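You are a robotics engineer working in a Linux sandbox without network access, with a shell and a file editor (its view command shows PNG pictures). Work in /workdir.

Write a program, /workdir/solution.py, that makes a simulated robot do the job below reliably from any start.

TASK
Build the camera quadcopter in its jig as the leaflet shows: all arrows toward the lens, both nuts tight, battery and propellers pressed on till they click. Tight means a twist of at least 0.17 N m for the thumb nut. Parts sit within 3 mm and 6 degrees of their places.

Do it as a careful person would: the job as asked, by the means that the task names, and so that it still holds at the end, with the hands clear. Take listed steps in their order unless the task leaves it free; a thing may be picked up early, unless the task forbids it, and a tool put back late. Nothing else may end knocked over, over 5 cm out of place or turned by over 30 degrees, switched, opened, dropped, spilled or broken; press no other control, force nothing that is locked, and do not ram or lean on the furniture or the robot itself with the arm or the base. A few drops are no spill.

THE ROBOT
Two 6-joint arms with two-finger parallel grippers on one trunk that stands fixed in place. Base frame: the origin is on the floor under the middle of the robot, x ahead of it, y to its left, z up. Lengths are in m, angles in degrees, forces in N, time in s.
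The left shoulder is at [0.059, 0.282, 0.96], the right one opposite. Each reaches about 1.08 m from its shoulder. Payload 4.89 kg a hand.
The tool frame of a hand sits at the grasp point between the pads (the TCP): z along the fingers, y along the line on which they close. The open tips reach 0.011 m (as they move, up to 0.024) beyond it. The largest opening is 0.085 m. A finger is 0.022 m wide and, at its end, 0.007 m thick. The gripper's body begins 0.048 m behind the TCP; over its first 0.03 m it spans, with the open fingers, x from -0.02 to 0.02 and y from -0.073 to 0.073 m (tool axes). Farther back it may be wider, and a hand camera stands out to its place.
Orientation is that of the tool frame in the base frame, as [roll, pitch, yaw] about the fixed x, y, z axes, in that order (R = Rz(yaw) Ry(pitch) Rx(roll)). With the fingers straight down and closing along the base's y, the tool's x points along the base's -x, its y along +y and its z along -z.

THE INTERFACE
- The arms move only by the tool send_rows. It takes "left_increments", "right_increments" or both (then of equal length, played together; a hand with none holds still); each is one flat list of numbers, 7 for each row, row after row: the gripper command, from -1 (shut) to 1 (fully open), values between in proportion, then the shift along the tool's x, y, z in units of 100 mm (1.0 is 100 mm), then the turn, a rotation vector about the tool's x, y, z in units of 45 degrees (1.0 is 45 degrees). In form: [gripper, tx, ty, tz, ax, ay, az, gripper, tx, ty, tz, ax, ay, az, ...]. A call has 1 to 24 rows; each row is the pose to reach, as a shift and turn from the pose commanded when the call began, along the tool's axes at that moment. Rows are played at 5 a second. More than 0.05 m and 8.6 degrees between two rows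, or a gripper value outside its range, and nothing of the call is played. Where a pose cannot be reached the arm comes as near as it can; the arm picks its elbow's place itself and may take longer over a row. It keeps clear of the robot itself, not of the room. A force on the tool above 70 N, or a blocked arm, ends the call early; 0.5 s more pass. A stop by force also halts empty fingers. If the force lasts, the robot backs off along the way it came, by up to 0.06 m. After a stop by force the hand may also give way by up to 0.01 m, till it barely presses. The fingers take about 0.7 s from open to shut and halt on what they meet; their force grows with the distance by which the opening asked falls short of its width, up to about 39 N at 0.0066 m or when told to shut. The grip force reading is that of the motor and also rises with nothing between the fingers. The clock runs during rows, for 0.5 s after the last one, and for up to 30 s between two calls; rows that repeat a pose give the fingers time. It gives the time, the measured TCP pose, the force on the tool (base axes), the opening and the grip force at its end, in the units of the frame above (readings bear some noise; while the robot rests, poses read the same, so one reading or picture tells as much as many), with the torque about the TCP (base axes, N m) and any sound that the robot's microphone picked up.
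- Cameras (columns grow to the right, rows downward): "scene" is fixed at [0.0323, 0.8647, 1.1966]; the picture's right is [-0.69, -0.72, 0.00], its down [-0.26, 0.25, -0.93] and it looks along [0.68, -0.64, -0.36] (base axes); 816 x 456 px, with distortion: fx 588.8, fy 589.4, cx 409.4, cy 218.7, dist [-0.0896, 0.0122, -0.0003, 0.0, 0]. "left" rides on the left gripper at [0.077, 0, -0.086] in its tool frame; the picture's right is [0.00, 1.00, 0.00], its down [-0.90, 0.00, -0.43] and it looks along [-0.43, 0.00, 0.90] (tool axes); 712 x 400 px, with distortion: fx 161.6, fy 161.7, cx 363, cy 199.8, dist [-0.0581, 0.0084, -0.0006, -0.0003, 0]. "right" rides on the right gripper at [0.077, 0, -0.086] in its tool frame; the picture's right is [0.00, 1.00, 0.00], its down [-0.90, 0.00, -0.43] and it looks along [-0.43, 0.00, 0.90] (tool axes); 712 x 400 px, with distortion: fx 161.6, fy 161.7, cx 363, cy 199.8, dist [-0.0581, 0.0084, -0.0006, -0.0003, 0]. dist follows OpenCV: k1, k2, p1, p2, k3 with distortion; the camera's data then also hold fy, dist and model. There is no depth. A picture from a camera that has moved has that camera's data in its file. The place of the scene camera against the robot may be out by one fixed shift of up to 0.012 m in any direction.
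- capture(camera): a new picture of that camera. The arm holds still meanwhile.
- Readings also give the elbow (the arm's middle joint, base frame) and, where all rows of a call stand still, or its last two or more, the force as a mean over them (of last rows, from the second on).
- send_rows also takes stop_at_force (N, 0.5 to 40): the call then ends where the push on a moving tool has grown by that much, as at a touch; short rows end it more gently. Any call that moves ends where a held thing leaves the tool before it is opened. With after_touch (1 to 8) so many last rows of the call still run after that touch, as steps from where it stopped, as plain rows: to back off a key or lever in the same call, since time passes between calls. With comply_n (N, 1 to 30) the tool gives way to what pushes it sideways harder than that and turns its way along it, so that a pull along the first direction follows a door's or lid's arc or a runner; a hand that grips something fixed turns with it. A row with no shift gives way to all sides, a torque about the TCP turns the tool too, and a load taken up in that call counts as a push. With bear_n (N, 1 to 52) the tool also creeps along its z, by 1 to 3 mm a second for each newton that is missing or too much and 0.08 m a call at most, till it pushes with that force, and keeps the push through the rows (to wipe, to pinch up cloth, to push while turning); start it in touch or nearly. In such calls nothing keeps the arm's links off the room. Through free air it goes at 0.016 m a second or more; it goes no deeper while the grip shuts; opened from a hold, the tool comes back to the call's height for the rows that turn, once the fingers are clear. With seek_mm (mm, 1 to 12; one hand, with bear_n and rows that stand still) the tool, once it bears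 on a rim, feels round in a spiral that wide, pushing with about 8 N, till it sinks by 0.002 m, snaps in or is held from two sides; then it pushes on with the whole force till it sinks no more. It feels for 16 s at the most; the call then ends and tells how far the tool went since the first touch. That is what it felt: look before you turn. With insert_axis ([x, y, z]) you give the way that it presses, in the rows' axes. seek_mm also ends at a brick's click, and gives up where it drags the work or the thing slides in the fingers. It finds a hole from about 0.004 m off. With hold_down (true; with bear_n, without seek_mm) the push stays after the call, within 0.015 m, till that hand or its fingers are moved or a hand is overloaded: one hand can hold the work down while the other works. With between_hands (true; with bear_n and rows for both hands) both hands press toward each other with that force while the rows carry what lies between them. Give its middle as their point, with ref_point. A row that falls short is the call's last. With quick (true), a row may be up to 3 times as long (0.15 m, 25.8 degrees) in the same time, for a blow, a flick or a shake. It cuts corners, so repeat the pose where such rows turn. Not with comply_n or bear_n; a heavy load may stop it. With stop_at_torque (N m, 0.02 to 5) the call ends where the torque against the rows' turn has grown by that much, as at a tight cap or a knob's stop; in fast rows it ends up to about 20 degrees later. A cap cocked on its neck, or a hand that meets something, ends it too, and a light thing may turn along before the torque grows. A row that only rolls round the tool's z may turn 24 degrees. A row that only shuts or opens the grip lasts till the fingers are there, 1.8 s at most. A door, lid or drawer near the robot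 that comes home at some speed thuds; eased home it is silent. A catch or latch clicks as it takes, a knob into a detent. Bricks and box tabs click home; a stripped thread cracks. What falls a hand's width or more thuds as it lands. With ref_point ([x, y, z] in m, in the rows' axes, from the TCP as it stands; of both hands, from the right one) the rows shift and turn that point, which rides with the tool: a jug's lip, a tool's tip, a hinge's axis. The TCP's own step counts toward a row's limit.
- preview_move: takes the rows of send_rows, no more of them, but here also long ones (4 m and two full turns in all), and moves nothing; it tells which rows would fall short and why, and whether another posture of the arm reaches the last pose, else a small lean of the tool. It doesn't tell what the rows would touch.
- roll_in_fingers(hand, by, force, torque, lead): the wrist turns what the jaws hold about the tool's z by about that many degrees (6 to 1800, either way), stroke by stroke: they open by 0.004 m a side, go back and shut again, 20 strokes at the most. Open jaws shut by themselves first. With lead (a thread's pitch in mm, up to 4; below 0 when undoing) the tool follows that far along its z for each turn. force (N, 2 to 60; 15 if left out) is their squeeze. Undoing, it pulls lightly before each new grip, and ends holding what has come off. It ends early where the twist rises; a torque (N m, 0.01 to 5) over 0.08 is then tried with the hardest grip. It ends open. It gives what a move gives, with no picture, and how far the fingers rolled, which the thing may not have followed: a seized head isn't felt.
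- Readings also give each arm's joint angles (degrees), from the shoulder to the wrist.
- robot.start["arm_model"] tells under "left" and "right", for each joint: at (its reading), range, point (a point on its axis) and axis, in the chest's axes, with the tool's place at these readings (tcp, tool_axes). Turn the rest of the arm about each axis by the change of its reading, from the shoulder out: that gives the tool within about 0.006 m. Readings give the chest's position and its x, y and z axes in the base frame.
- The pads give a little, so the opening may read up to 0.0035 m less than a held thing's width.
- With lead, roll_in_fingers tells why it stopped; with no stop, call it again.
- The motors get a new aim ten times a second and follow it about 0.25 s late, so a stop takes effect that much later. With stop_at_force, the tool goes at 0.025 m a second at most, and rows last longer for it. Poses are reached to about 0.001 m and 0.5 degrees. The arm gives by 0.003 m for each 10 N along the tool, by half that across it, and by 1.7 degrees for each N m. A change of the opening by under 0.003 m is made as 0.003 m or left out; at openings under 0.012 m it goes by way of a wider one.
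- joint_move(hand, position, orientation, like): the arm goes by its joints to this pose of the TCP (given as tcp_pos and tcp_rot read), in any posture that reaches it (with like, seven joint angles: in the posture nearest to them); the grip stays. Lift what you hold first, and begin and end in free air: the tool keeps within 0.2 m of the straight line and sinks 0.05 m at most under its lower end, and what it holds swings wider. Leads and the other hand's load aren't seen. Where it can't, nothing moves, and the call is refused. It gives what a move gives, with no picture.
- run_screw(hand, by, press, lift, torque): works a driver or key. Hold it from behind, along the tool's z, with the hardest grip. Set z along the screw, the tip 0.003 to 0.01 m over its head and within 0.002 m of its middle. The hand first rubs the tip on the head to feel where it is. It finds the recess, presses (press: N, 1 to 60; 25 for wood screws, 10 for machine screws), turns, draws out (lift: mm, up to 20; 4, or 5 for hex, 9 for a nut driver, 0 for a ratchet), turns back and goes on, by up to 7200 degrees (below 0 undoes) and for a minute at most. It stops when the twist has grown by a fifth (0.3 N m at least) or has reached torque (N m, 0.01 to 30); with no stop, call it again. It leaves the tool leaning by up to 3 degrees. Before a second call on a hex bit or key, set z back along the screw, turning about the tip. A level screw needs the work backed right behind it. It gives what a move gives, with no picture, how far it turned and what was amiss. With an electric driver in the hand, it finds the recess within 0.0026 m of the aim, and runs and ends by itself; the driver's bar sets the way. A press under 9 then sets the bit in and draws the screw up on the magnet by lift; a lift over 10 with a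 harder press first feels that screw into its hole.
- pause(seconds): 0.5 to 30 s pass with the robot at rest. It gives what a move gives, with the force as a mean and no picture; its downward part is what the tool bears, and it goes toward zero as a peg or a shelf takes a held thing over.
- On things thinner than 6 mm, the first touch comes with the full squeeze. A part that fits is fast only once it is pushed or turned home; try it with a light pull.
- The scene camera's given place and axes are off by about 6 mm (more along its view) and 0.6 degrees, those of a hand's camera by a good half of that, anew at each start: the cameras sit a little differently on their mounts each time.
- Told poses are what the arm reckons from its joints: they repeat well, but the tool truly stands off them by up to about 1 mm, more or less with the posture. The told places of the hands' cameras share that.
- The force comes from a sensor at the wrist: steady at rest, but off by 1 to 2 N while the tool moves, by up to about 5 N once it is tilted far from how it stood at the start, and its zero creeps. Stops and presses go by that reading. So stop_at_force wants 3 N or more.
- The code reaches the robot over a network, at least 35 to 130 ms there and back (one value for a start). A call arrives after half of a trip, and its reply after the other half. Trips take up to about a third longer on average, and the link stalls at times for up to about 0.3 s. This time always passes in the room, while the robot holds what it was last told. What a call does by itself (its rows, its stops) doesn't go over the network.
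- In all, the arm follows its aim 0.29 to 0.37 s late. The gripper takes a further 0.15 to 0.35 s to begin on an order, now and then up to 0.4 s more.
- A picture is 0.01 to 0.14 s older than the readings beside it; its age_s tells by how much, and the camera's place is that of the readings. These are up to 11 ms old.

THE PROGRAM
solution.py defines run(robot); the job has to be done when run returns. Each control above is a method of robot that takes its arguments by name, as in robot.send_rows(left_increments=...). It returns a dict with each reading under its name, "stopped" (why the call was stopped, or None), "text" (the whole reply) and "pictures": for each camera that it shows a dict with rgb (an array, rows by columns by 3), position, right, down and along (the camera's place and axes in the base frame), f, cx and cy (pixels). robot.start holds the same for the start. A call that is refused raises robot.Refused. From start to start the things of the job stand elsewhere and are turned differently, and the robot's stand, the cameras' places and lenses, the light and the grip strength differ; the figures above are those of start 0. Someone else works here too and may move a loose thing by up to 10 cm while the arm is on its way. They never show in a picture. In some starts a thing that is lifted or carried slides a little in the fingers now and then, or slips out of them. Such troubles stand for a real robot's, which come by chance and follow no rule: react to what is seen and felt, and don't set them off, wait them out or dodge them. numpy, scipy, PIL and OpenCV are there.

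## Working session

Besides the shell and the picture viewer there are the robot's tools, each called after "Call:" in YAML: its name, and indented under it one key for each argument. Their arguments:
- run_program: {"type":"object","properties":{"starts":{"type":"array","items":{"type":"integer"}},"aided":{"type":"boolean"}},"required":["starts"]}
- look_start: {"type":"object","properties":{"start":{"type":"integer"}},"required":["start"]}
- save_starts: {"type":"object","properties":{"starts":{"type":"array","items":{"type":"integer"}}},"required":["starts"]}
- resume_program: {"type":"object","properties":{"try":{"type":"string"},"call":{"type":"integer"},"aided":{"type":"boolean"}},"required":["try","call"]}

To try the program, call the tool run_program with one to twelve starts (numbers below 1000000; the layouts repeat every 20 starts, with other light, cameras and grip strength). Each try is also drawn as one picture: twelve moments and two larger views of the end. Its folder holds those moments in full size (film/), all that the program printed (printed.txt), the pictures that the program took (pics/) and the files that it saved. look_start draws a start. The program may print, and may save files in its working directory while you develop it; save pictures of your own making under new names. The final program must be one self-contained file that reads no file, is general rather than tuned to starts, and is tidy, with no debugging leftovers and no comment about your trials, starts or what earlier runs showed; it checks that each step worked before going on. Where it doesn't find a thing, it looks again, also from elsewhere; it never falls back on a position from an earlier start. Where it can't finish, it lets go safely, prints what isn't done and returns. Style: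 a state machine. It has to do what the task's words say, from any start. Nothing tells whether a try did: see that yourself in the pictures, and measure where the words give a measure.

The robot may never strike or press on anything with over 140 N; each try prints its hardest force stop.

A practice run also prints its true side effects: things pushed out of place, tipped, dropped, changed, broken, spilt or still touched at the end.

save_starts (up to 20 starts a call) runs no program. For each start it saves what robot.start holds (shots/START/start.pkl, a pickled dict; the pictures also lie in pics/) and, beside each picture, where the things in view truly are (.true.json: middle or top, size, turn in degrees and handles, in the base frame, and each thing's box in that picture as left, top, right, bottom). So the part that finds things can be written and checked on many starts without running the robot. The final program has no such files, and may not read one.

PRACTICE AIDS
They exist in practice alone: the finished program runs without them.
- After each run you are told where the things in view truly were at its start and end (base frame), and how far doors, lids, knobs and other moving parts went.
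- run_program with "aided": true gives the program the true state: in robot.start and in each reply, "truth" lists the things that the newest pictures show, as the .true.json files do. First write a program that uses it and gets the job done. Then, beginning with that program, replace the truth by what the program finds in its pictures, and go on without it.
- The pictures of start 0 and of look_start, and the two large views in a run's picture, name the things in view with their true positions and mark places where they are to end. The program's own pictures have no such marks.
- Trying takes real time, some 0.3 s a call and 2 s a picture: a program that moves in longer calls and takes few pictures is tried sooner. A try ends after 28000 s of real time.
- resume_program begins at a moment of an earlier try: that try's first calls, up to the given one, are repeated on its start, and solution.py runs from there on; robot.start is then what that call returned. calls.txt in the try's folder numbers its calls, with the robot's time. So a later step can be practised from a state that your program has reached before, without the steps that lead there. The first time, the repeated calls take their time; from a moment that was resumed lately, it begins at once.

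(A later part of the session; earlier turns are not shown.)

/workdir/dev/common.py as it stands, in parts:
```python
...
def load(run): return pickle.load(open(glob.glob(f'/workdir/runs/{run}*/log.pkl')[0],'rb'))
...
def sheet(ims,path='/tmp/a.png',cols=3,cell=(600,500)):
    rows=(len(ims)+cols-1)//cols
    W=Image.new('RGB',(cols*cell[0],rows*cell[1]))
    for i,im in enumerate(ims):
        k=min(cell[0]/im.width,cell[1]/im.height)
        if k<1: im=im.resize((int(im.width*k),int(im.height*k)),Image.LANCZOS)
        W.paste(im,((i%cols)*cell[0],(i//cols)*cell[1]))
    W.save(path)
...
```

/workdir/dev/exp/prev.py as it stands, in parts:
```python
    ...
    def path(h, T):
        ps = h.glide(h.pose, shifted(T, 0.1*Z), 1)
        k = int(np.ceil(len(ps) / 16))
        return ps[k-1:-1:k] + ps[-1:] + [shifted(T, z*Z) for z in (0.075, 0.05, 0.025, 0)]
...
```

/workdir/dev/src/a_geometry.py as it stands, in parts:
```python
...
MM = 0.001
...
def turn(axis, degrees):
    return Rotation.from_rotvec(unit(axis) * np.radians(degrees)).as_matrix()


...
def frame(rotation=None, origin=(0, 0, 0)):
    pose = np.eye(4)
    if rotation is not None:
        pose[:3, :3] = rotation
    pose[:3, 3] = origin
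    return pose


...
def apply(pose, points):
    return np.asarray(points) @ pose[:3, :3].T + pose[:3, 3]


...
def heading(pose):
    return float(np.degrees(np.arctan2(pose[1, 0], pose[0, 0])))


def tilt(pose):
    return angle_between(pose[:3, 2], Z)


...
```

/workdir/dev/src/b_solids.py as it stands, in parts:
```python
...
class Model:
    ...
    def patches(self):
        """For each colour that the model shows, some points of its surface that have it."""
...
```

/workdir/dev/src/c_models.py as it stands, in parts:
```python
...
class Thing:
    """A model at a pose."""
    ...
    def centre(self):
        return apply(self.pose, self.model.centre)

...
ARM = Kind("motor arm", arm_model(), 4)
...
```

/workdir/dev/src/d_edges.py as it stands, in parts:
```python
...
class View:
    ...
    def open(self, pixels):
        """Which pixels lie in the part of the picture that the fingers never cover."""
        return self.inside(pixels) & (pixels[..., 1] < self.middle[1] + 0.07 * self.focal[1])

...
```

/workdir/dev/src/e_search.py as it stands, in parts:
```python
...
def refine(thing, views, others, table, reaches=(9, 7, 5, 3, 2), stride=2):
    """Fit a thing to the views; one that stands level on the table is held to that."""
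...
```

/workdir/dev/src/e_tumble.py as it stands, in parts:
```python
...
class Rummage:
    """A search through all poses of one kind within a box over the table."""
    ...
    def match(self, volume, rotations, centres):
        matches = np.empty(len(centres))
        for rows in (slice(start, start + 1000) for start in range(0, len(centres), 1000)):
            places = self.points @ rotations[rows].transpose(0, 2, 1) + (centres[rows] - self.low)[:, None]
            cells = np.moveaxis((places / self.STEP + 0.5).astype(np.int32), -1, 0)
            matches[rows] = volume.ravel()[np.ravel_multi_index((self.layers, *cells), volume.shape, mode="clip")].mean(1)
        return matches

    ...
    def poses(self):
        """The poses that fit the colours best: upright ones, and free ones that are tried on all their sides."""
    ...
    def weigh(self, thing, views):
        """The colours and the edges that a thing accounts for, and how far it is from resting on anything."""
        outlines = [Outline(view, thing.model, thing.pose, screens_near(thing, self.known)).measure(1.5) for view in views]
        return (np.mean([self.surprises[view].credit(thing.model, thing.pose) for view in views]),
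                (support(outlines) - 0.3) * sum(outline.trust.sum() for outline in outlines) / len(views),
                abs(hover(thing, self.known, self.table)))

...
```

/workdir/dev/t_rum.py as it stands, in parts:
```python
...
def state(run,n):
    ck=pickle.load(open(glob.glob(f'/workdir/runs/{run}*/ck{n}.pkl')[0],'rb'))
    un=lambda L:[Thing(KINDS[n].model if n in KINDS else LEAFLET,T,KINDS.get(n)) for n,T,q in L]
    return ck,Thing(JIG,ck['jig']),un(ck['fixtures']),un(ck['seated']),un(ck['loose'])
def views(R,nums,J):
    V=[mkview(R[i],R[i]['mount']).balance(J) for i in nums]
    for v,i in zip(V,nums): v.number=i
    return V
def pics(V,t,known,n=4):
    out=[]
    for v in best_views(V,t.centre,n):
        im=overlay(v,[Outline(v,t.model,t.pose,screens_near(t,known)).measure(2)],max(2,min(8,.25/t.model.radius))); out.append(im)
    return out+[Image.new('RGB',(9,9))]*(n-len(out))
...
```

View /tmp/a.png

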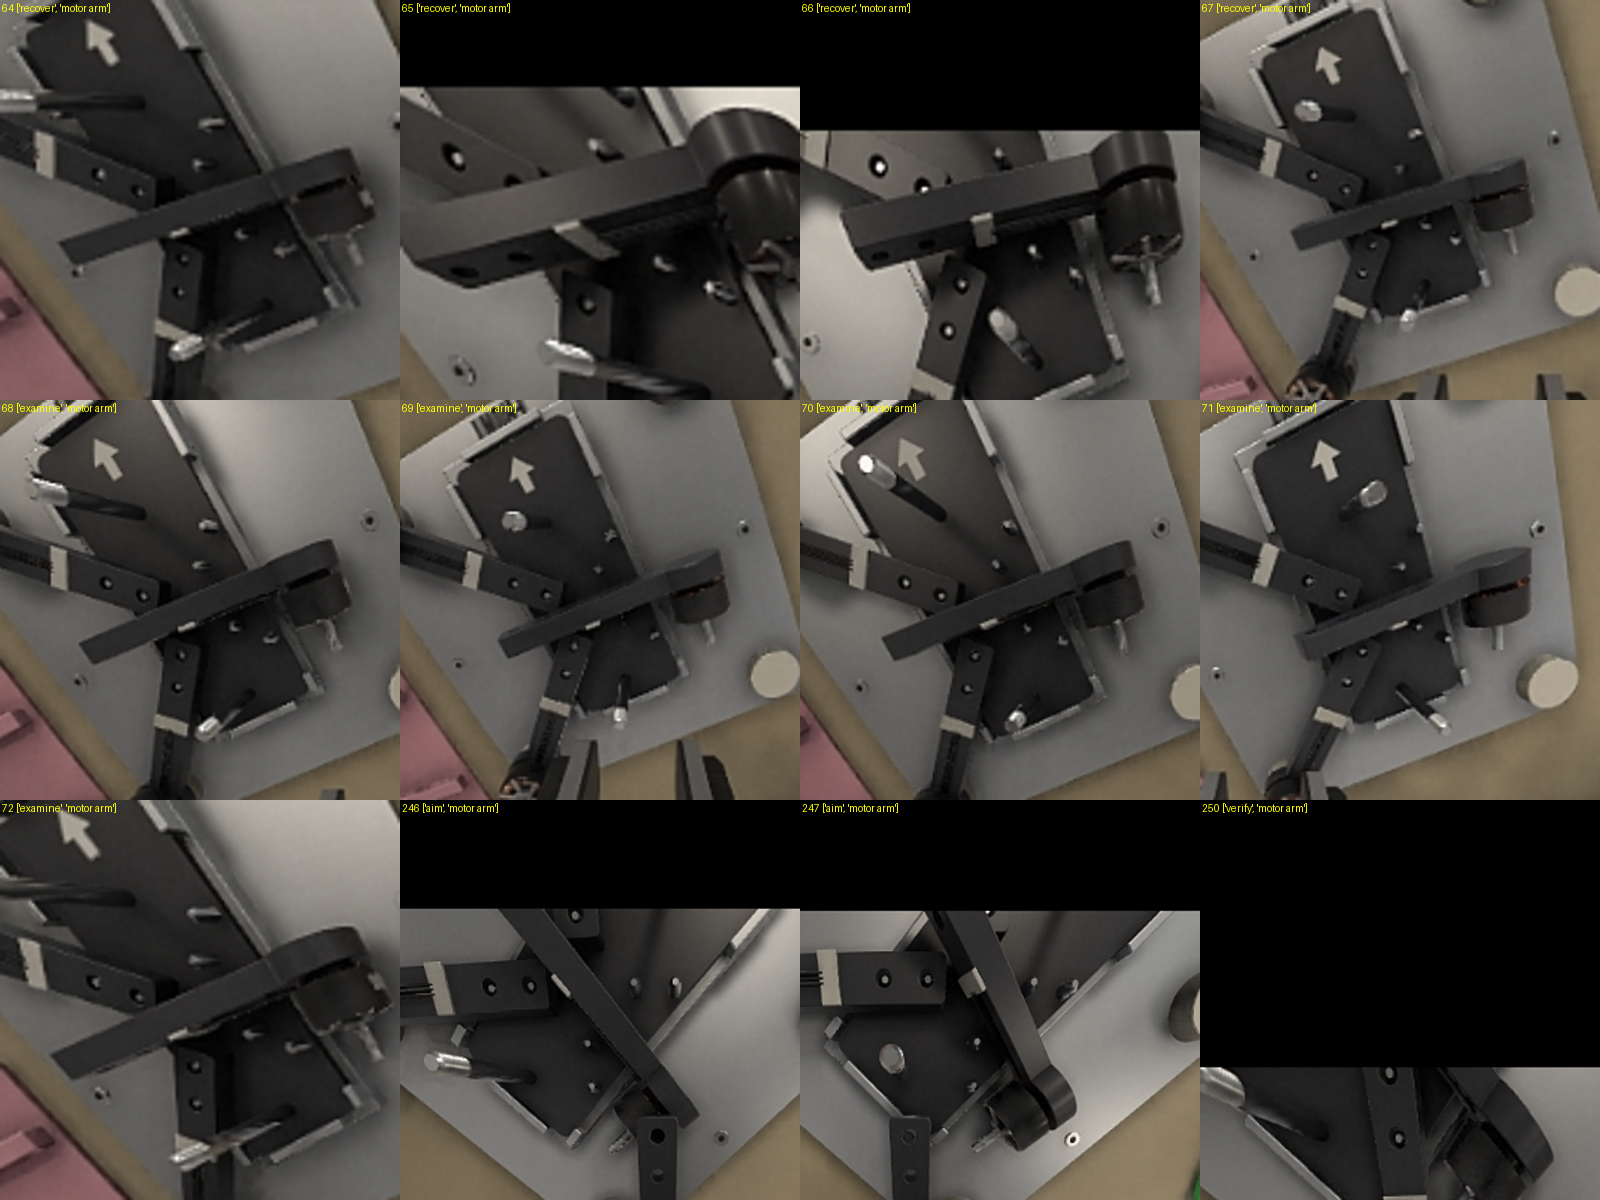

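```bash
cd /workdir; export OMP_NUM_THREADS=1; sed -n 110,258p dev/src/d_edges.py; python /tmp/v3.py 045_start217 224 motor 68-72 | sort -k6 | head -50
```

```text
    def open(self, pixels):
        """Which pixels lie in the part of the picture that the fingers never cover."""
        return self.inside(pixels) & (pixels[..., 1] < self.middle[1] + 0.07 * self.focal[1])

    def inside(self, pixels, margin=0):
        return ((pixels >= margin) & (pixels <= self.size - 1 - margin)).all(-1)

    def hidden(self, points, screens=()):
        """Which points lie behind the hand itself or behind one of the (model, pose) screens."""
        offsets = points - self.eye
        distance = np.linalg.norm(offsets, axis=1)
        rays = offsets / distance[:, None]
        covered = np.zeros(len(points), bool)
        for model, pose in [*self.screens, *screens]:
            to_centre = apply(pose, model.centre) - self.eye
            rows = np.flatnonzero(to_centre @ to_centre - (rays @ to_centre) ** 2 < model.radius ** 2)
            if len(rows):
                depth = model.cast(apply(inverse(pose), self.eye), rays[rows] @ pose[:3, :3])[0]
                covered[rows] |= depth < distance[rows] - 0.7 * MM
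        return covered


def sample(image, pixels):
    """Bilinear samples of an image at an array (rows by columns by 2) of pixels."""
    return cv2.remap(image, pixels.astype(np.float32), None, cv2.INTER_LINEAR, borderMode=cv2.BORDER_REPLICATE)


class Outline:
    """The edges that a model at a pose should show in a view, as points with a way across each."""

    def __init__(self, view, model, pose, screens=(), stride=1):
        eye = apply(inverse(pose), view.eye)
        rows, owner = model.edges(eye)
        facing = ((rows[:, 6:].reshape(-1, 2, 3) * (eye - rows[:, None, :3])).sum(2) > 0).sum(1)
        shown = (facing == 1) | ((facing == 2) & model.two_tone[owner]) | ~rows[:, 6:].any(1)
        self.index = np.flatnonzero(shown)[::stride]
        points, tangent, wall, cap = rows[self.index].reshape(-1, 4, 3).transpose(1, 0, 2)
        owner = owner[self.index]
        across = unit(np.cross(points - eye, tangent))
        across *= np.where((across * (wall + cap)).sum(1) < 0, -1, 1)[:, None]
        shares = (across * wall).sum(1), (across * cap).sum(1)
        rounding = np.array([s.bevel for s in model.solids])[owner] * (shares[0] + shares[1] - 1)
        points = points - across * np.where((shares[0] > 0) & (shares[1] > 0), rounding, 0)[:, None]

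        pixels = view.project(apply(pose, points))
        along = view.project(apply(pose, points + tangent * MM * 0.1)) - pixels
        normal = unit(along[:, ::-1] * [1, -1])
        gain = ((view.project(apply(pose, points + across * MM * 0.1)) - pixels) * normal).sum(1) / (MM * 0.1)
        normal *= np.sign(gain)[:, None]
        gain = np.maximum(np.abs(gain), 1.0)

        probes = points + across * (np.array([-2.2, -0.9, 0.9, 2.2])[:, None] / gain)[..., None]
        depth, which, face = (a.reshape(4, -1) for a in model.cast(eye, unit(probes - eye).reshape(-1, 3)))
        colour = model.colours(which, face)
        flip = (which[1] != owner) | ((which[2] == owner) & (face[2] != 0))
        depth, which, face, colour = (np.where(flip, a[::-1], a) for a in (depth, which, face, colour))
        sign = np.where(flip, -1.0, 1.0)[:, None]
        distance = np.linalg.norm(points - eye, axis=1)
        keep = ((which[1] == owner) & (colour[1] != colour[2]) & np.isin(colour[1], list(FADES))
                & ((depth[2] > distance - 4 / gain) | (which[2] == owner)) & view.inside(pixels, 4))
        keep[keep] &= ~view.hidden(apply(pose, probes[0][keep]), screens)
        keep[keep] &= ~view.hidden(apply(pose, probes[3][keep]), screens)
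        lone = ((colour[0] == colour[1]) & (face[0] == face[1]) & (colour[3] == colour[2]) & (face[3] == face[2]))

        self.view, self.index = view, self.index[keep]
        self.points, self.pixels = apply(pose, points[keep]), pixels[keep]
        self.normal = (normal * sign)[keep]
        self.slope = (across * sign * gain[:, None])[keep] @ pose[:3, :3].T
        self.colour = colour[1][keep]
        self.trust = (np.where(lone, 1.0, 0.3) * np.minimum(1, np.linalg.norm(along, axis=1) * 10))[keep]
        self.offset = self.weight = np.zeros(len(self.points))

    def measure(self, reach):
        """Find each edge in the picture within reach pixels: sets offset (pixels) and weight."""
        if not len(self.points):
            return self
        steps = np.arange(-np.ceil(reach) - 2, np.ceil(reach) + 2.1, 0.5)
        spots = self.pixels[:, None] + self.normal[:, None] * steps[:, None]
        sideways = self.normal[:, None, ::-1] * [0.8, -0.8]
        profile = sum(sample(self.view.smooth, spots + k * sideways) / (3 * SHADES) for k in (-1, 0, 1))
        drop = profile[:, :-2] - profile[:, 2:]
        wide = profile[:, :-6] - profile[:, 6:]
        drop, steps = drop[:, 2:-2], steps[3:-3]
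        fade = unit([FADES[c] for c in self.colour])
        polarity = np.clip(np.einsum("nkc,nc->nk", unit(wide), fade) * 4 + 0.3, 0, 1)
        strength = np.linalg.norm(drop, axis=2)
        peaks = np.zeros(strength.shape, bool)
        peaks[:, 1:-1] = (strength[:, 1:-1] >= strength[:, :-2]) & (strength[:, 1:-1] >= strength[:, 2:])
        likeness = self.likeness(spots[:, :-6], spots[:, 6:])
        merit = np.sqrt(strength) * (0.25 + likeness) * polarity * peaks * np.exp(-0.5 * (steps / reach) ** 2)
        rows, best = np.arange(len(merit)), np.clip(merit.argmax(1), 1, len(steps) - 2)
        before, at, after = (strength[rows, best + k] for k in (-1, 0, 1))
        self.offset = steps[best] + 0.25 * np.clip((after - before) / np.maximum(2 * at - before - after, 1e-6), -1, 1)
        clarity = np.clip((at - 2.5) / 9, 0, 1) * polarity[rows, best] * (merit[rows, best] > 0)
        self.weight = self.trust * clarity * np.minimum(1, 0.4 + 1.5 * likeness[rows, best])
        return self

    def likeness(self, inner, outer):
        """How much more the inner pixels have each edge's colour than the outer ones."""
        likeness = np.full(inner.shape[:-1], 0.5)
        for colour in set(self.colour) if self.view.tints is not None else ():
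            rows = self.colour == colour
            inside, outside = (CHANCES[colour][self.view.tint_at(pixels[rows])] for pixels in (inner, outer))
            likeness[rows] = inside * (1 - outside)
        return likeness

    def jacobian(self, about):
        return np.c_[self.slope, np.cross(self.points - about, self.slope)]


def robust_step(jacobian, offset, weight, scale, stiffness, pull):
    """The step that best explains the offsets, outliers aside, against a prior."""
    step = np.zeros(jacobian.shape[1])
    for widen in (3, 2, 1.4, 1, 1):
        kept = weight / (1 + ((offset - jacobian @ step) / (scale * widen)) ** 2) ** 2
        information = (jacobian.T * kept) @ jacobian + stiffness
        step = np.linalg.solve(information, jacobian.T @ (kept * offset) + stiffness @ pull)
    return step


def fit(model, pose, views, reaches, spread, screens=(), stride=1):
    """The pose at which the model's edges lie on those in the views, and the outlines last measured.

    spread holds how far the pose may stray from the one given, in metres and in degrees (each one figure, or three).
    """
    stiffness = np.diag(0.1 / np.r_[np.ones(3) * spread[0], np.radians(np.ones(3) * spread[1])] ** 2)
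    prior, middle = pose, frame(origin=model.centre)
    for reach in reaches:
        outlines = [Outline(view, model, pose, screens, stride).measure(reach) for view in views]
        about = apply(pose, model.centre)
        jacobian = np.vstack([o.jacobian(about) for o in outlines])
        offset, weight = np.concatenate([o.offset for o in outlines]), np.concatenate([o.weight for o in outlines])
        step = robust_step(jacobian, offset, weight * INDEPENDENT / max(INDEPENDENT, weight.sum()),
                           max(0.35, reach / 4), stiffness, difference(prior @ middle, pose @ middle))
        pose = nudged(pose @ middle, step) @ inverse(middle)
        for outline in outlines:
            outline.offset = outline.offset - outline.jacobian(about) @ step
    return pose, outlines


def support(outlines, within=0.7):
    """The share of the expected edges that the pictures show where they should be."""
    met = sum((np.minimum(o.weight * 2, o.trust) * np.exp(-(o.offset / within) ** 2)).sum() for o in outlines)
    return met / (sum(o.trust.sum() for o in outlines) + 5)
RECORD, TAG, LOG = [], [], []  # DEV
def note(*words): LOG.append(" ".join(str(np.round(w, 2)) if isinstance(w, (float, np.ndarray, np.floating)) else str(w) for w in words))  # DEV
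def show(views, model, pose, screens=()): SHOWN.extend((view.number, list(TAG), (o := Outline(view, model, pose, screens).measure(2)).pixels, o.normal, o.offset, o.weight) for view in views)  # DEV
SHOWN, CALLS = [], [0]  # DEV
def mmdeg(step): return np.r_[step[:3] / MM, np.degrees(step[3:])]  # DEV
[('motor arm', array([0.496, 0.416, 0.761]))]
0.30 [0.641 0.155 0.79 ] 5 q0.16 [0.642 0.154 0.792] tilt 77 yaw 43 c450 e-26 g6.6 ov 0.04
0.33 [0.639 0.141 0.8  ] 5 q0.23 [0.642 0.14  0.802] tilt 95 yaw 100 c290 e-14 g0.2 ov 0.00
-0.21 [0.653 0.155 0.779] 5 q0.10 [0.654 0.155 0.782] tilt 83 yaw -156 c-443 e-43 g5.4 ov 0.00
-0.26 [0.653 0.155 0.779] 5 q0.10 [0.655 0.15  0.781] tilt 82 yaw 111 c-339 e-42 g3.4 ov 0.00
-0.03 [0.653 0.155 0.779] 5 q0.10 [0.655 0.16  0.78 ] tilt 90 yaw 34 c-66 e-20 g15.7 ov 0.30
-0.11 [0.653 0.155 0.779] 5 q0.11 [0.652 0.156 0.774] tilt 7 yaw -64 c-140 e-41 g2.0 ov 0.02
-0.24 [0.653 0.155 0.779] 5 q0.11 [0.653 0.154 0.777] tilt 171 yaw -152 c-491 e-38 g4.3 ov 0.00
-0.15 [0.653 0.155 0.779] 5 q0.11 [0.654 0.155 0.78 ] tilt 90 yaw -147 c-147 e-21 g15.1 ov 0.03
-0.22 [0.653 0.155 0.779] 5 q0.12 [0.65  0.156 0.776] tilt 9 yaw -148 c-65 e-39 g5.6 ov 0.00
0.18 [0.653 0.155 0.779] 5 q0.12 [0.651 0.161 0.779] tilt 86 yaw -86 c24 e-22 g18.1 ov 0.00
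-0.27 [0.653 0.155 0.779] 5 q0.12 [0.652 0.147 0.782] tilt 85 yaw -142 c114 e-20 g15.1 ov 0.47
-0.02 [0.653 0.155 0.779] 5 q0.12 [0.653 0.155 0.784] tilt 90 yaw -21 c69 e-22 g11.8 ov 0.46
-0.13 [0.653 0.155 0.779] 5 q0.12 [0.654 0.154 0.779] tilt 80 yaw -64 c-130 e-38 g0.9 ov 0.00
-0.28 [0.653 0.155 0.779] 5 q0.13 [0.651 0.152 0.779] tilt 13 yaw 32 c-212 e-37 g3.1 ov 0.00
0.32 [0.632 0.14  0.778] 5 q0.14 [0.632 0.138 0.776] tilt 97 yaw 57 c385 e-15 g18.4 ov 0.12
0.20 [0.637 0.121 0.774] 5 q0.14 [0.634 0.12  0.77 ] tilt 12 yaw -107 c358 e-31 g4.7 ov 0.23
0.34 [0.641 0.16  0.783] 5 q0.14 [0.642 0.159 0.781] tilt 97 yaw -29 c350 e-18 g13.4 ov 0.38
0.34 [0.653 0.155 0.779] 5 q0.14 [0.652 0.158 0.784] tilt 90 yaw -46 c393 e-21 g11.4 ov 0.46
-0.07 [0.653 0.155 0.779] 5 q0.14 [0.653 0.152 0.782] tilt 91 yaw 153 c-208 e-18 g13.1 ov 0.03
0.33 [0.633 0.14  0.794] 5 q0.15 [0.632 0.14  0.792] tilt 101 yaw 32 c380 e-24 g3.3 ov 0.03
0.36 [0.653 0.155 0.779] 5 q0.15 [0.653 0.157 0.78 ] tilt 92 yaw -166 c380 e-16 g14.8 ov 0.26
0.33 [0.652 0.142 0.799] 5 q0.16 [0.652 0.143 0.799] tilt 95 yaw 164 c297 e-24 g1.9 ov 0.00
0.35 [0.633 0.15  0.783] 5 q0.17 [0.631 0.151 0.789] tilt 93 yaw 11 c376 e-16 g6.0 ov 0.10
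0.32 [0.632 0.156 0.782] 5 q0.17 [0.632 0.159 0.782] tilt 99 yaw 4 c372 e-13 g12.8 ov 0.39
0.32 [0.655 0.142 0.781] 5 q0.17 [0.653 0.144 0.779] tilt 94 yaw -151 c366 e-11 g15.8 ov 0.18
0.35 [0.645 0.135 0.784] 5 q0.22 [0.642 0.136 0.791] tilt 99 yaw 86 c375 e-10 g4.0 ov 0.21
0.35 [0.647 0.136 0.794] 5 q0.22 [0.647 0.135 0.799] tilt 84 yaw 71 c420 e-18 g0.1 ov 0.00
0.33 [0.635 0.149 0.799] 5 q0.24 [0.635 0.153 0.802] tilt 90 yaw 73 c319 e-11 g0.8 ov 0.00
0.30 [0.62  0.122 0.765] 5 q0.27 [0.617 0.126 0.755] tilt 7 yaw 43 c207 e-1 g12.6 ov 0.25
0.30 [0.629 0.115 0.765] 5 q0.28 [0.625 0.117 0.761] tilt 0 yaw 64 c217 e-2 g3.7 ov 0.35
0.39 [0.656 0.149 0.796] 5 q0.29 [0.656 0.15  0.799] tilt 98 yaw 146 c290 e-0 g1.7 ov 0.00
0.32 [0.639 0.112 0.765] 5 q0.34 [0.64  0.113 0.763] tilt 11 yaw 83 c266 e-0 g5.6 ov 0.24
0.31 [0.652 0.114 0.766] 5 q0.34 [0.655 0.113 0.768] tilt 0 yaw 106 c266 e-3 g4.0 ov 0.26
0.31 [0.661 0.119 0.765] 5 q0.35 [0.663 0.12  0.761] tilt 9 yaw 119 c227 e1 g9.1 ov 0.23
```

View /tmp/a.png

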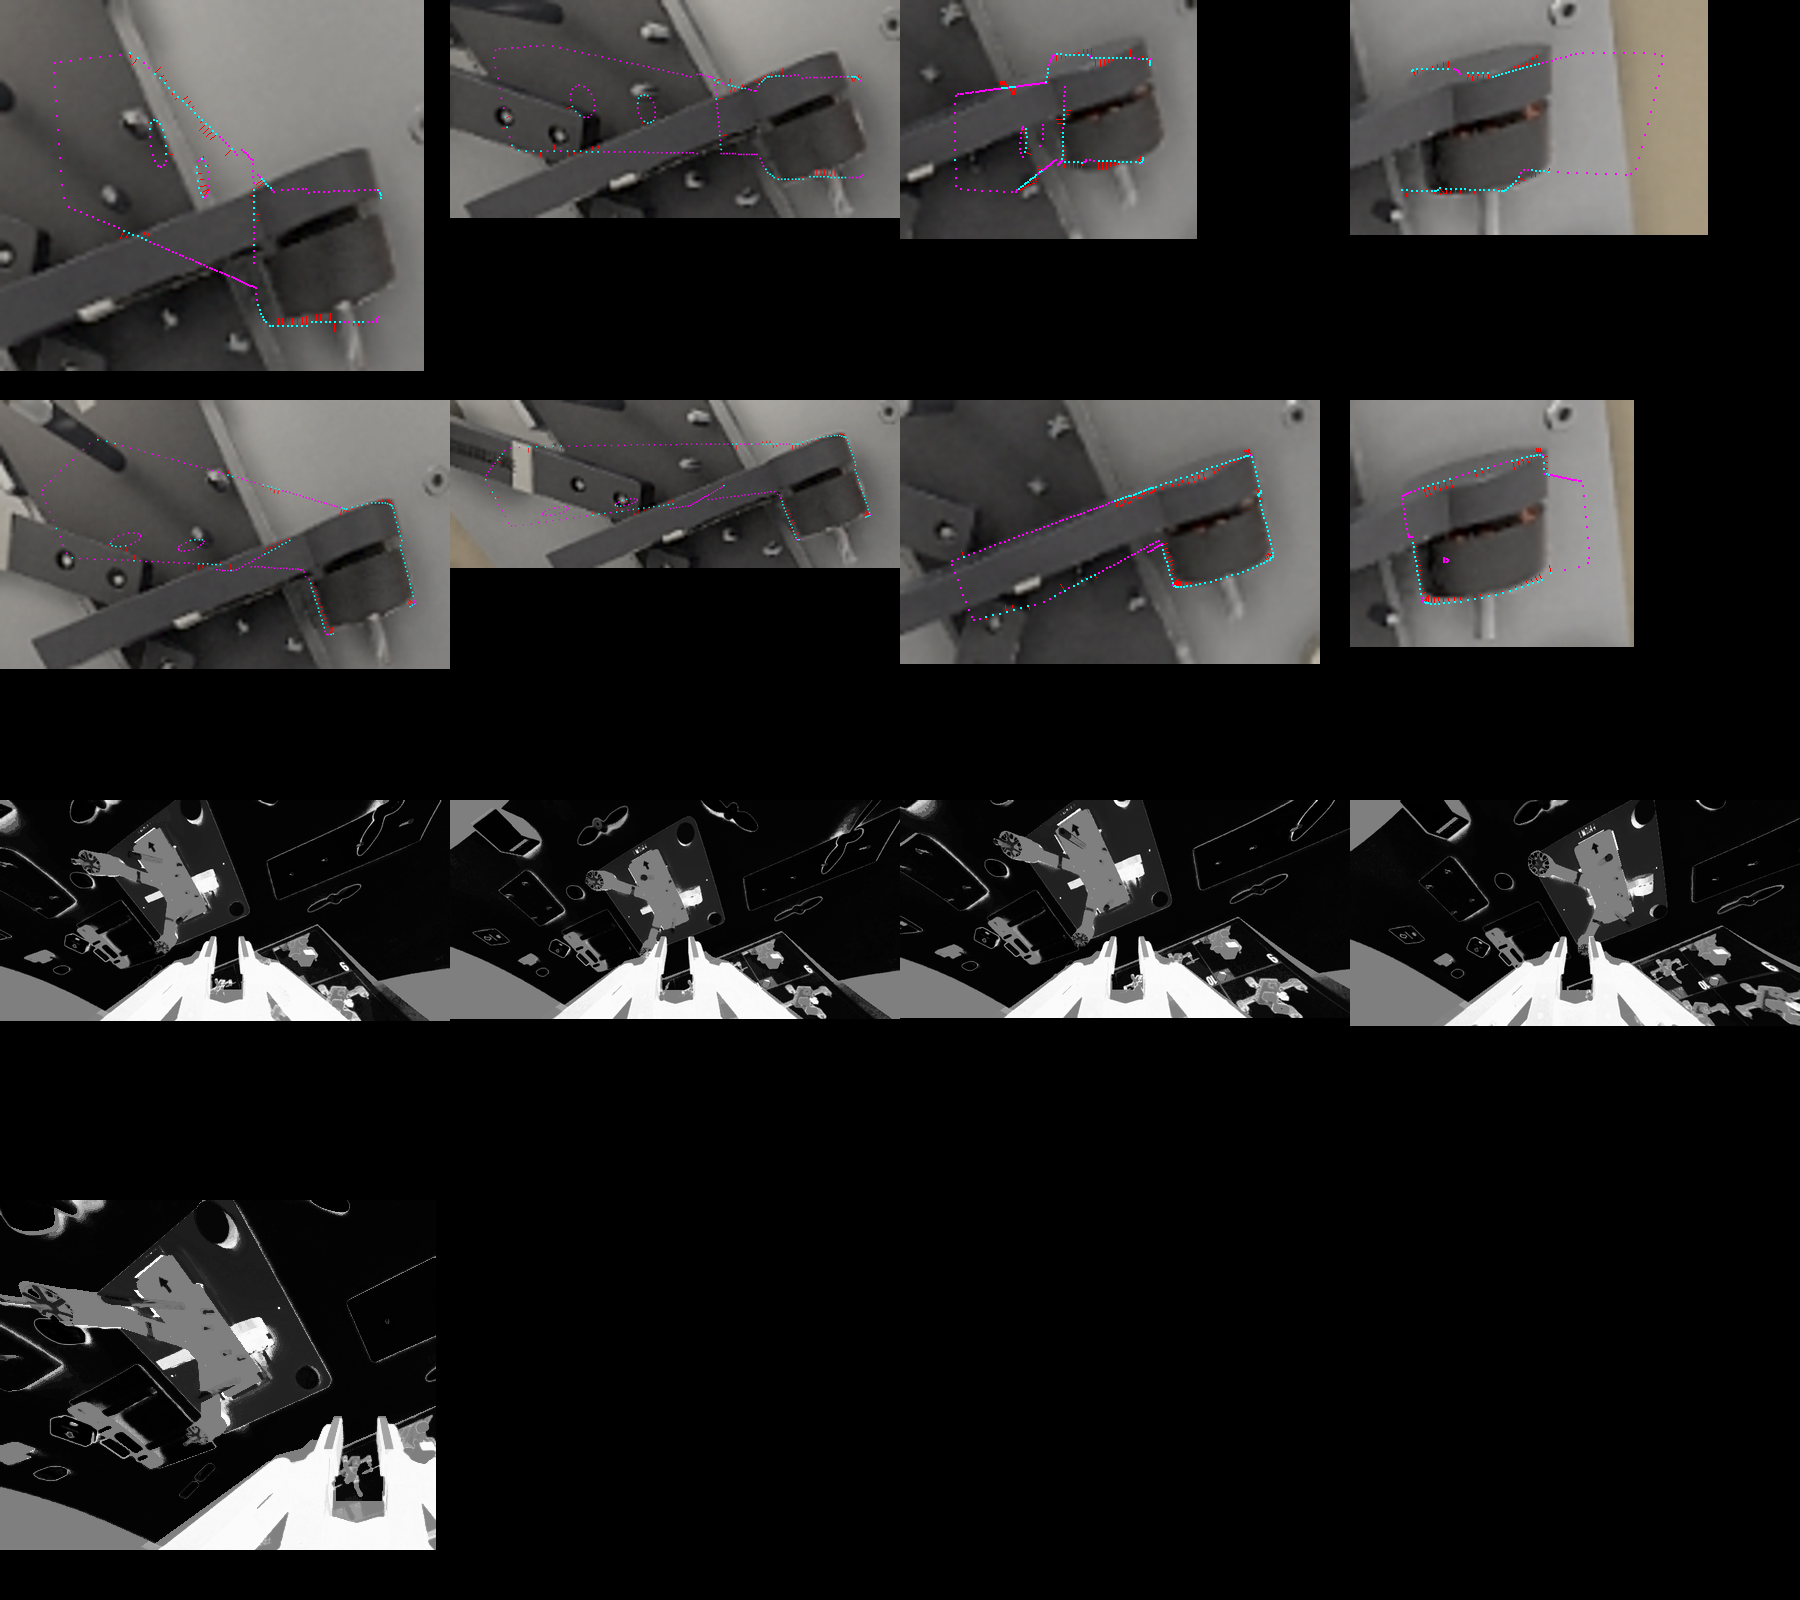

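```bash
cd /workdir; export OMP_NUM_THREADS=1; cat > /tmp/v11.py <<'E'
import sys; sys.path[:0]=['/workdir/dev']
from t_rum import *
run='045_start217'; R=load(run); ck,jig,fx,se,lo=state(run,224); kind=ARM
V=views(R,range(68,73),jig.pose); known=[jig]+fx+se+lo; c=jig.pose[:3,3]; print(c)
out=[]
for yaw in (85,91,97):
  for roll in (90,-90):
   for pitch in (0,12,20):
    for dx in (-.004,.004):
        Rm=turn(Z,yaw)@turn(Y,pitch)@turn(X,roll); pose=frame(Rm,np.array([.643+dx,.114,.772])-Rm@np.array([69.4,0,22])*MM)
        t=refine(Thing(kind.model,pose,kind),V,known,c[2],(9,6,4,3,2,1.5)); out.append((t.quality,t))
out.sort(key=lambda o:-o[0]); t=out[0][1]; pickle.dump(t.pose,open('/tmp/true217.pkl','wb'))
for W in (V,views(R,range(64,68),jig.pose)):
    r=Rummage(kind,W,known,c,.17,ck['rim']); u=refine(Thing(kind.model,t.pose,kind),W,known,c[2],(3,2,1.5))
    w=r.weigh(u,W); print('q%.2f'%u.quality,u.centre,'tilt %.0f yaw %.0f'%(tilt(u.pose),heading(u.pose)),u.pose[2,0],'c%.0f e%.0f g%.1f'%(w[0]*1e6,w[1],w[2]*1e3),'match',r.match(r.volume,u.pose[None,:3,:3],u.centre[None]))
    P=r.poses(); print(np.sort([r.match(r.volume,p[None,:3,:3],apply(p,kind.model.centre)[None])[0] for p in P])[::-1][:8])
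print(kind.model.centre,kind.model.radius,{k:len(v) for k,v in kind.model.patches.items()})
sheet(pics(V,t,known),cols=4,cell=(450,400))
E
python /tmp/v11.py; sed -n 120,190p dev/src/b_solids.py;  sed -n 203,221p dev/src/b_solids.py
```

```text
[0.63  0.1   0.739]
q0.37 [0.648 0.114 0.769] tilt 94 yaw 86 -0.204719803619257 c718 e19 g0.4 match [0.255]
[0.393 0.357 0.353 0.352 0.347 0.339 0.337 0.333]
q0.42 [0.649 0.113 0.769] tilt 93 yaw 86 -0.20398594513207352 c623 e34 g0.1 match [0.241]
[0.455 0.454 0.447 0.439 0.419 0.409 0.397 0.394]
[0.069 0.    0.022] 0.06059843224474109 {np.str_('dark'): 82, np.str_('white'): 9}


def lump(points, colour):
    return Solid(np.asarray(points, float) * MM, colour)


class Model:
    """A rigid thing, made of convex solids."""

    def __init__(self, solids):
        self.solids = solids
        self.bulk = [s for s in solids if not s.is_mark]
        self.vertices = np.vstack([s.vertices for s in self.bulk])
        self.centres = np.array([s.centre for s in solids])
        self.radii = np.array([s.radius for s in solids])
        self.centre = (self.vertices.min(0) + self.vertices.max(0)) / 2
        self.radius = np.linalg.norm(self.vertices - self.centre, axis=1).max()
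        self.core = np.vstack([s.centre + share * (s.vertices[::1 + len(s.vertices) // 9] - s.centre)
                               for s in self.bulk for share in (0.25, 0.65)])
        self.two_tone = np.array([s.is_mark or s.colour != s.side_colour for s in solids])
        self.palette = np.array([[s.colour, s.side_colour, s.colour] for s in solids] + [[""] * 3])

    def cast(self, eye, rays):
        """For unit rays in the model's frame: distance, solid (-1: none) and kind of face met first."""
        depth = np.full(len(rays), np.inf)
        which, face = np.full(len(rays), -1), np.zeros(len(rays), int)
        offsets = self.centres - eye
        close = (offsets ** 2).sum(1) - (rays @ offsets.T) ** 2 < self.radii ** 2
        for i in np.flatnonzero(close.any(0)):
            rows = np.flatnonzero(close[:, i])
            distance, kind = self.solids[i].hit(eye, rays[rows])
            nearer = distance < depth[rows]
            rows = rows[nearer]
            depth[rows], which[rows], face[rows] = distance[nearer], i, kind[nearer]
        return depth, which, face

    def colours(self, which, face):
        return self.palette[which, face + 1]

    def edges(self, eye):
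        """All edge rows as seen from the eye, and the solid that each belongs to."""
        rows = [s.edges(eye) for s in self.solids]
        return np.vstack(rows), np.repeat(np.arange(len(rows)), [len(r) for r in rows])

    def gap(self, points):
        """A lower bound of each point's distance from the model, its thin pins aside."""
        return np.min([s.gap(points) for s in self.bulk if not s.is_pin], axis=0)

    def nearest(self, points, enough):
        """The least gap between the model and any of the points, counted up to enough."""
        least = enough
        for solid in self.bulk if len(points) else ():
            close = points[((points > solid.low - max(least, 0)) & (points < solid.high + max(least, 0))).all(1)]
            least = min(least, solid.gap(close).min(initial=least))
        return least

    def skin(self):
        """Points all over the model's surface."""
        step = max(2 * MM, self.radius / 45)
        points = []
        for solid in self.bulk:
            for a, b, c in solid.vertices[ConvexHull(solid.vertices).simplices]:
                count = int(np.linalg.norm([b - a, c - b, a - c], axis=1).max() / step * 1.5) + 1
                i, j = np.triu_indices(count + 1)
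                points.append(a + np.outer(i, b - a) / count + np.outer(count - j, c - a) / count)
        points = np.vstack(points)
        return points[np.unique(np.round(points / step), axis=0, return_index=True)[1]]

    def patches(self):
    def facets(self):
        """The hull's facets, each as its normal over its distance from the centre of mass, and the one it topples to."""
        middle = np.average([s.centre for s in self.bulk], 0, [ConvexHull(s.vertices).volume for s in self.bulk])
        planes = ConvexHull(self.vertices - middle).equations
        poles = planes[:, :3] / -planes[:, 3:]
        onto = (poles @ poles.T).argmax(1)
        for _ in range(6):
            onto = onto[onto]
        return poles, poles[onto], middle

    def settled(self, downs):
        """For directions that point down as the model is let go on a table: those that do once it has come to rest."""
        poles, ends, _ = self.facets
        return unit(ends[(downs @ poles.T).argmax(-1)])

    def stature(self, downs):
        """How high the centre of mass stands over a table with these directions pointing down."""
        return (downs @ (self.vertices - self.facets[2]).T).max(-1)
```

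View /tmp/a.png

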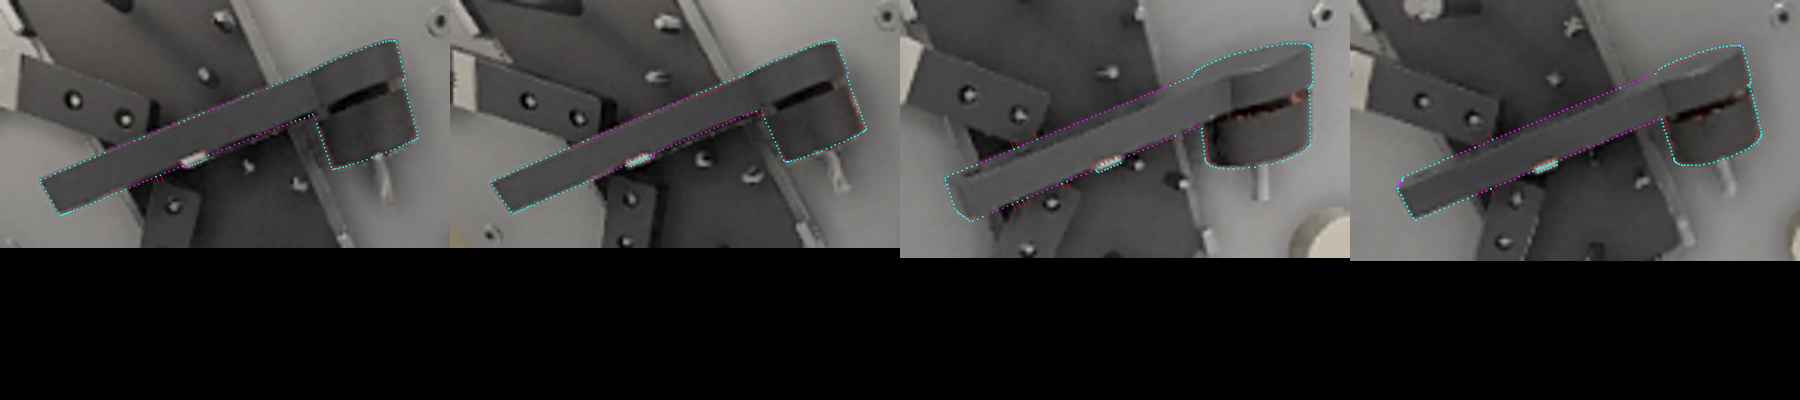

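```bash
cd /workdir; export OMP_NUM_THREADS=1; cat dev/t_rum_all.py | head -40; sed -n 85,121p dev/src/b_solids.py; grep -h "^remeasure \(speed\|flight\)" runs/04[145]*/log.txt runs/03[789]*/log.txt | python -c "
import sys,re,ast,collections
d=collections.defaultdict(list)
for l in sys.stdin:
    m=re.match(r'remeasure (\D+) (\d) (\[.*?\]) \[.*\] (\S+)',l); q=sorted(ast.literal_eval(m[3]))
    if m[2] in '23' and q[-1]>.42: d[m[1],m[2],float(m[4])<25].append(round(q[-1]-q[-2],2))
for k,v in sorted(d.items()): print(k,len(v),sorted(v)[:10])
"
```

```text
from t_rum import *
import re
for run in sys.argv[1:]:
    R=load(run); cks=sorted(int(re.findall(r'ck(\d+)',f)[0]) for f in glob.glob(f'/workdir/runs/{run}*/ck*.pkl'))
    S=[state(run,n) for n in cks]; k=0; txt=run
    for tag,g in itertools.groupby(range(len(R)),lambda i:tuple(R[i]['tag'])):
        g=list(g)[:3]
        if tag[0] not in('verify','inspect'): continue
        kind=KINDS[tag[1]]; V=views(R,g,S[0][1].pose); eye=np.mean([v.eye for v in V],0)
        if tag[0]=='verify':
            st=next((s for s in S if len(s[3])==k+1),None)
            if not st or st[3][-1].kind is not kind: continue
            k+=1; part=st[3][-1]
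        else:
            c=[(np.linalg.norm((t.centre-eye)[:2]),i,j) for i,s in enumerate(S) if len(s[3])==k for j,t in enumerate(s[4]) if t.kind is kind]
            if not c: continue
            _,i,j=min(c); st=S[i]; part=st[4][j]
        ck,jig,fx,se,lo=st; known=[t for t in [jig]+fx+se+lo if t is not part]
        r=Rummage(kind,V,known,np.r_[part.centre[:2],jig.pose[2,3]],part.model.radius+.03,ck['rim']); b=r.best(up=-Z if kind is not SLEEVE else Z)
        if not b: txt+=f' | {g[0]}{tag[0][0]}:{kind.name[:6]} NONE'; continue
        def ang(t): return angle_between(t.pose[:3,2],part.pose[:3,2]) if not kind.period else min(np.degrees(np.linalg.norm(difference(t.pose@w,part.pose)[3:])) for w in kind.twins)
        ok=lambda t: ang(t)<20 and np.linalg.norm(t.centre-part.centre)<.006
        good=max([m for m,c,t in r.tried if ok(t)],default=0); bad=max([m for m,c,t in r.tried if not ok(t)],default=0)
        if good-bad<.15: txt+=f' | {g[0]}{tag[0][0]}:{kind.name[:8]} {good:.2f}/{bad:.2f} a{ang(next(t for m,c,t in r.tried if not ok(t))):.0f}'
        else: txt+='.'
    print(txt,flush=True)
            rows[:, 0, :2], rows[:, 0, 2], rows[:, 1, :2] = points, level, direction
            rows[:, 2, :2], rows[:, 3, 2] = direction[:, ::-1] * [1, -1], up
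            rows = rows @ place[:3, :3].T
            rows[:, 0] += place[:3, 3]
            solid.rims = np.vstack([solid.rims, rows.reshape(-1, 12)])
    if "w" in edges:
        solid.wall = outline, low, high, place
    return solid


def circle(x, y, radius):
    angles = np.linspace(0, 2 * np.pi, 48, endpoint=False)
    return np.c_[x + radius * np.cos(angles), y + radius * np.sin(angles)]


def oblong(x0, x1, y0, y1, corner=0.0):
    (x0, x1), (y0, y1) = sorted((x0, x1)), sorted((y0, y1))
    centres = [(x1 - corner, y1 - corner), (x0 + corner, y1 - corner),
               (x0 + corner, y0 + corner), (x1 - corner, y0 + corner)]
    sweep = np.linspace(0, np.pi / 2, 6 if corner else 1)
    return np.array([[x + corner * np.cos(a), y + corner * np.sin(a)]
                     for i, (x, y) in enumerate(centres) for a in sweep + i * np.pi / 2])


def mark(outline, level, colour, facing=1, edges=True, place=None):
    """Something flat on a face: print, or the mouth of a hole."""
    low, high = sorted((level, level + 0.03 * facing))
    solid = prism(outline, low, high, colour, edges="tb"[facing < 0] if edges else "", place=place, step=0.9)
    solid.is_mark = True
    return solid


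def arrow(tail, neck, tip, stem, head, level):
    return [mark(oblong(tail, neck + 0.3, -stem, stem), level, "white"),
            mark([(neck, -head), (tip, 0), (neck, head)], level, "white")]


('flight camera', '2', True) 55 [0.13, 0.13, 0.14, 0.14, 0.15, 0.16, 0.17, 0.18, 0.18, 0.18]
('flight camera', '3', False) 6 [0.0, 0.0, 0.01, 0.01, 0.02, 0.13]
('flight camera', '3', True) 10 [0.1, 0.14, 0.19, 0.19, 0.19, 0.2, 0.2, 0.21, 0.23, 0.24]
('flight controller', '2', True) 56 [0.0, 0.09, 0.09, 0.09, 0.09, 0.09, 0.1, 0.1, 0.1, 0.1]
('flight controller', '3', True) 8 [0.01, 0.1, 0.1, 0.11, 0.11, 0.11, 0.11, 0.12]
('speed controller', '2', True) 50 [0.07, 0.09, 0.09, 0.09, 0.09, 0.09, 0.1, 0.1, 0.1, 0.1]
('speed controller', '3', False) 1 [0.12]
('speed controller', '3', True) 18 [0.0, 0.0, 0.0, 0.02, 0.02, 0.04, 0.05, 0.09, 0.1, 0.1]
```

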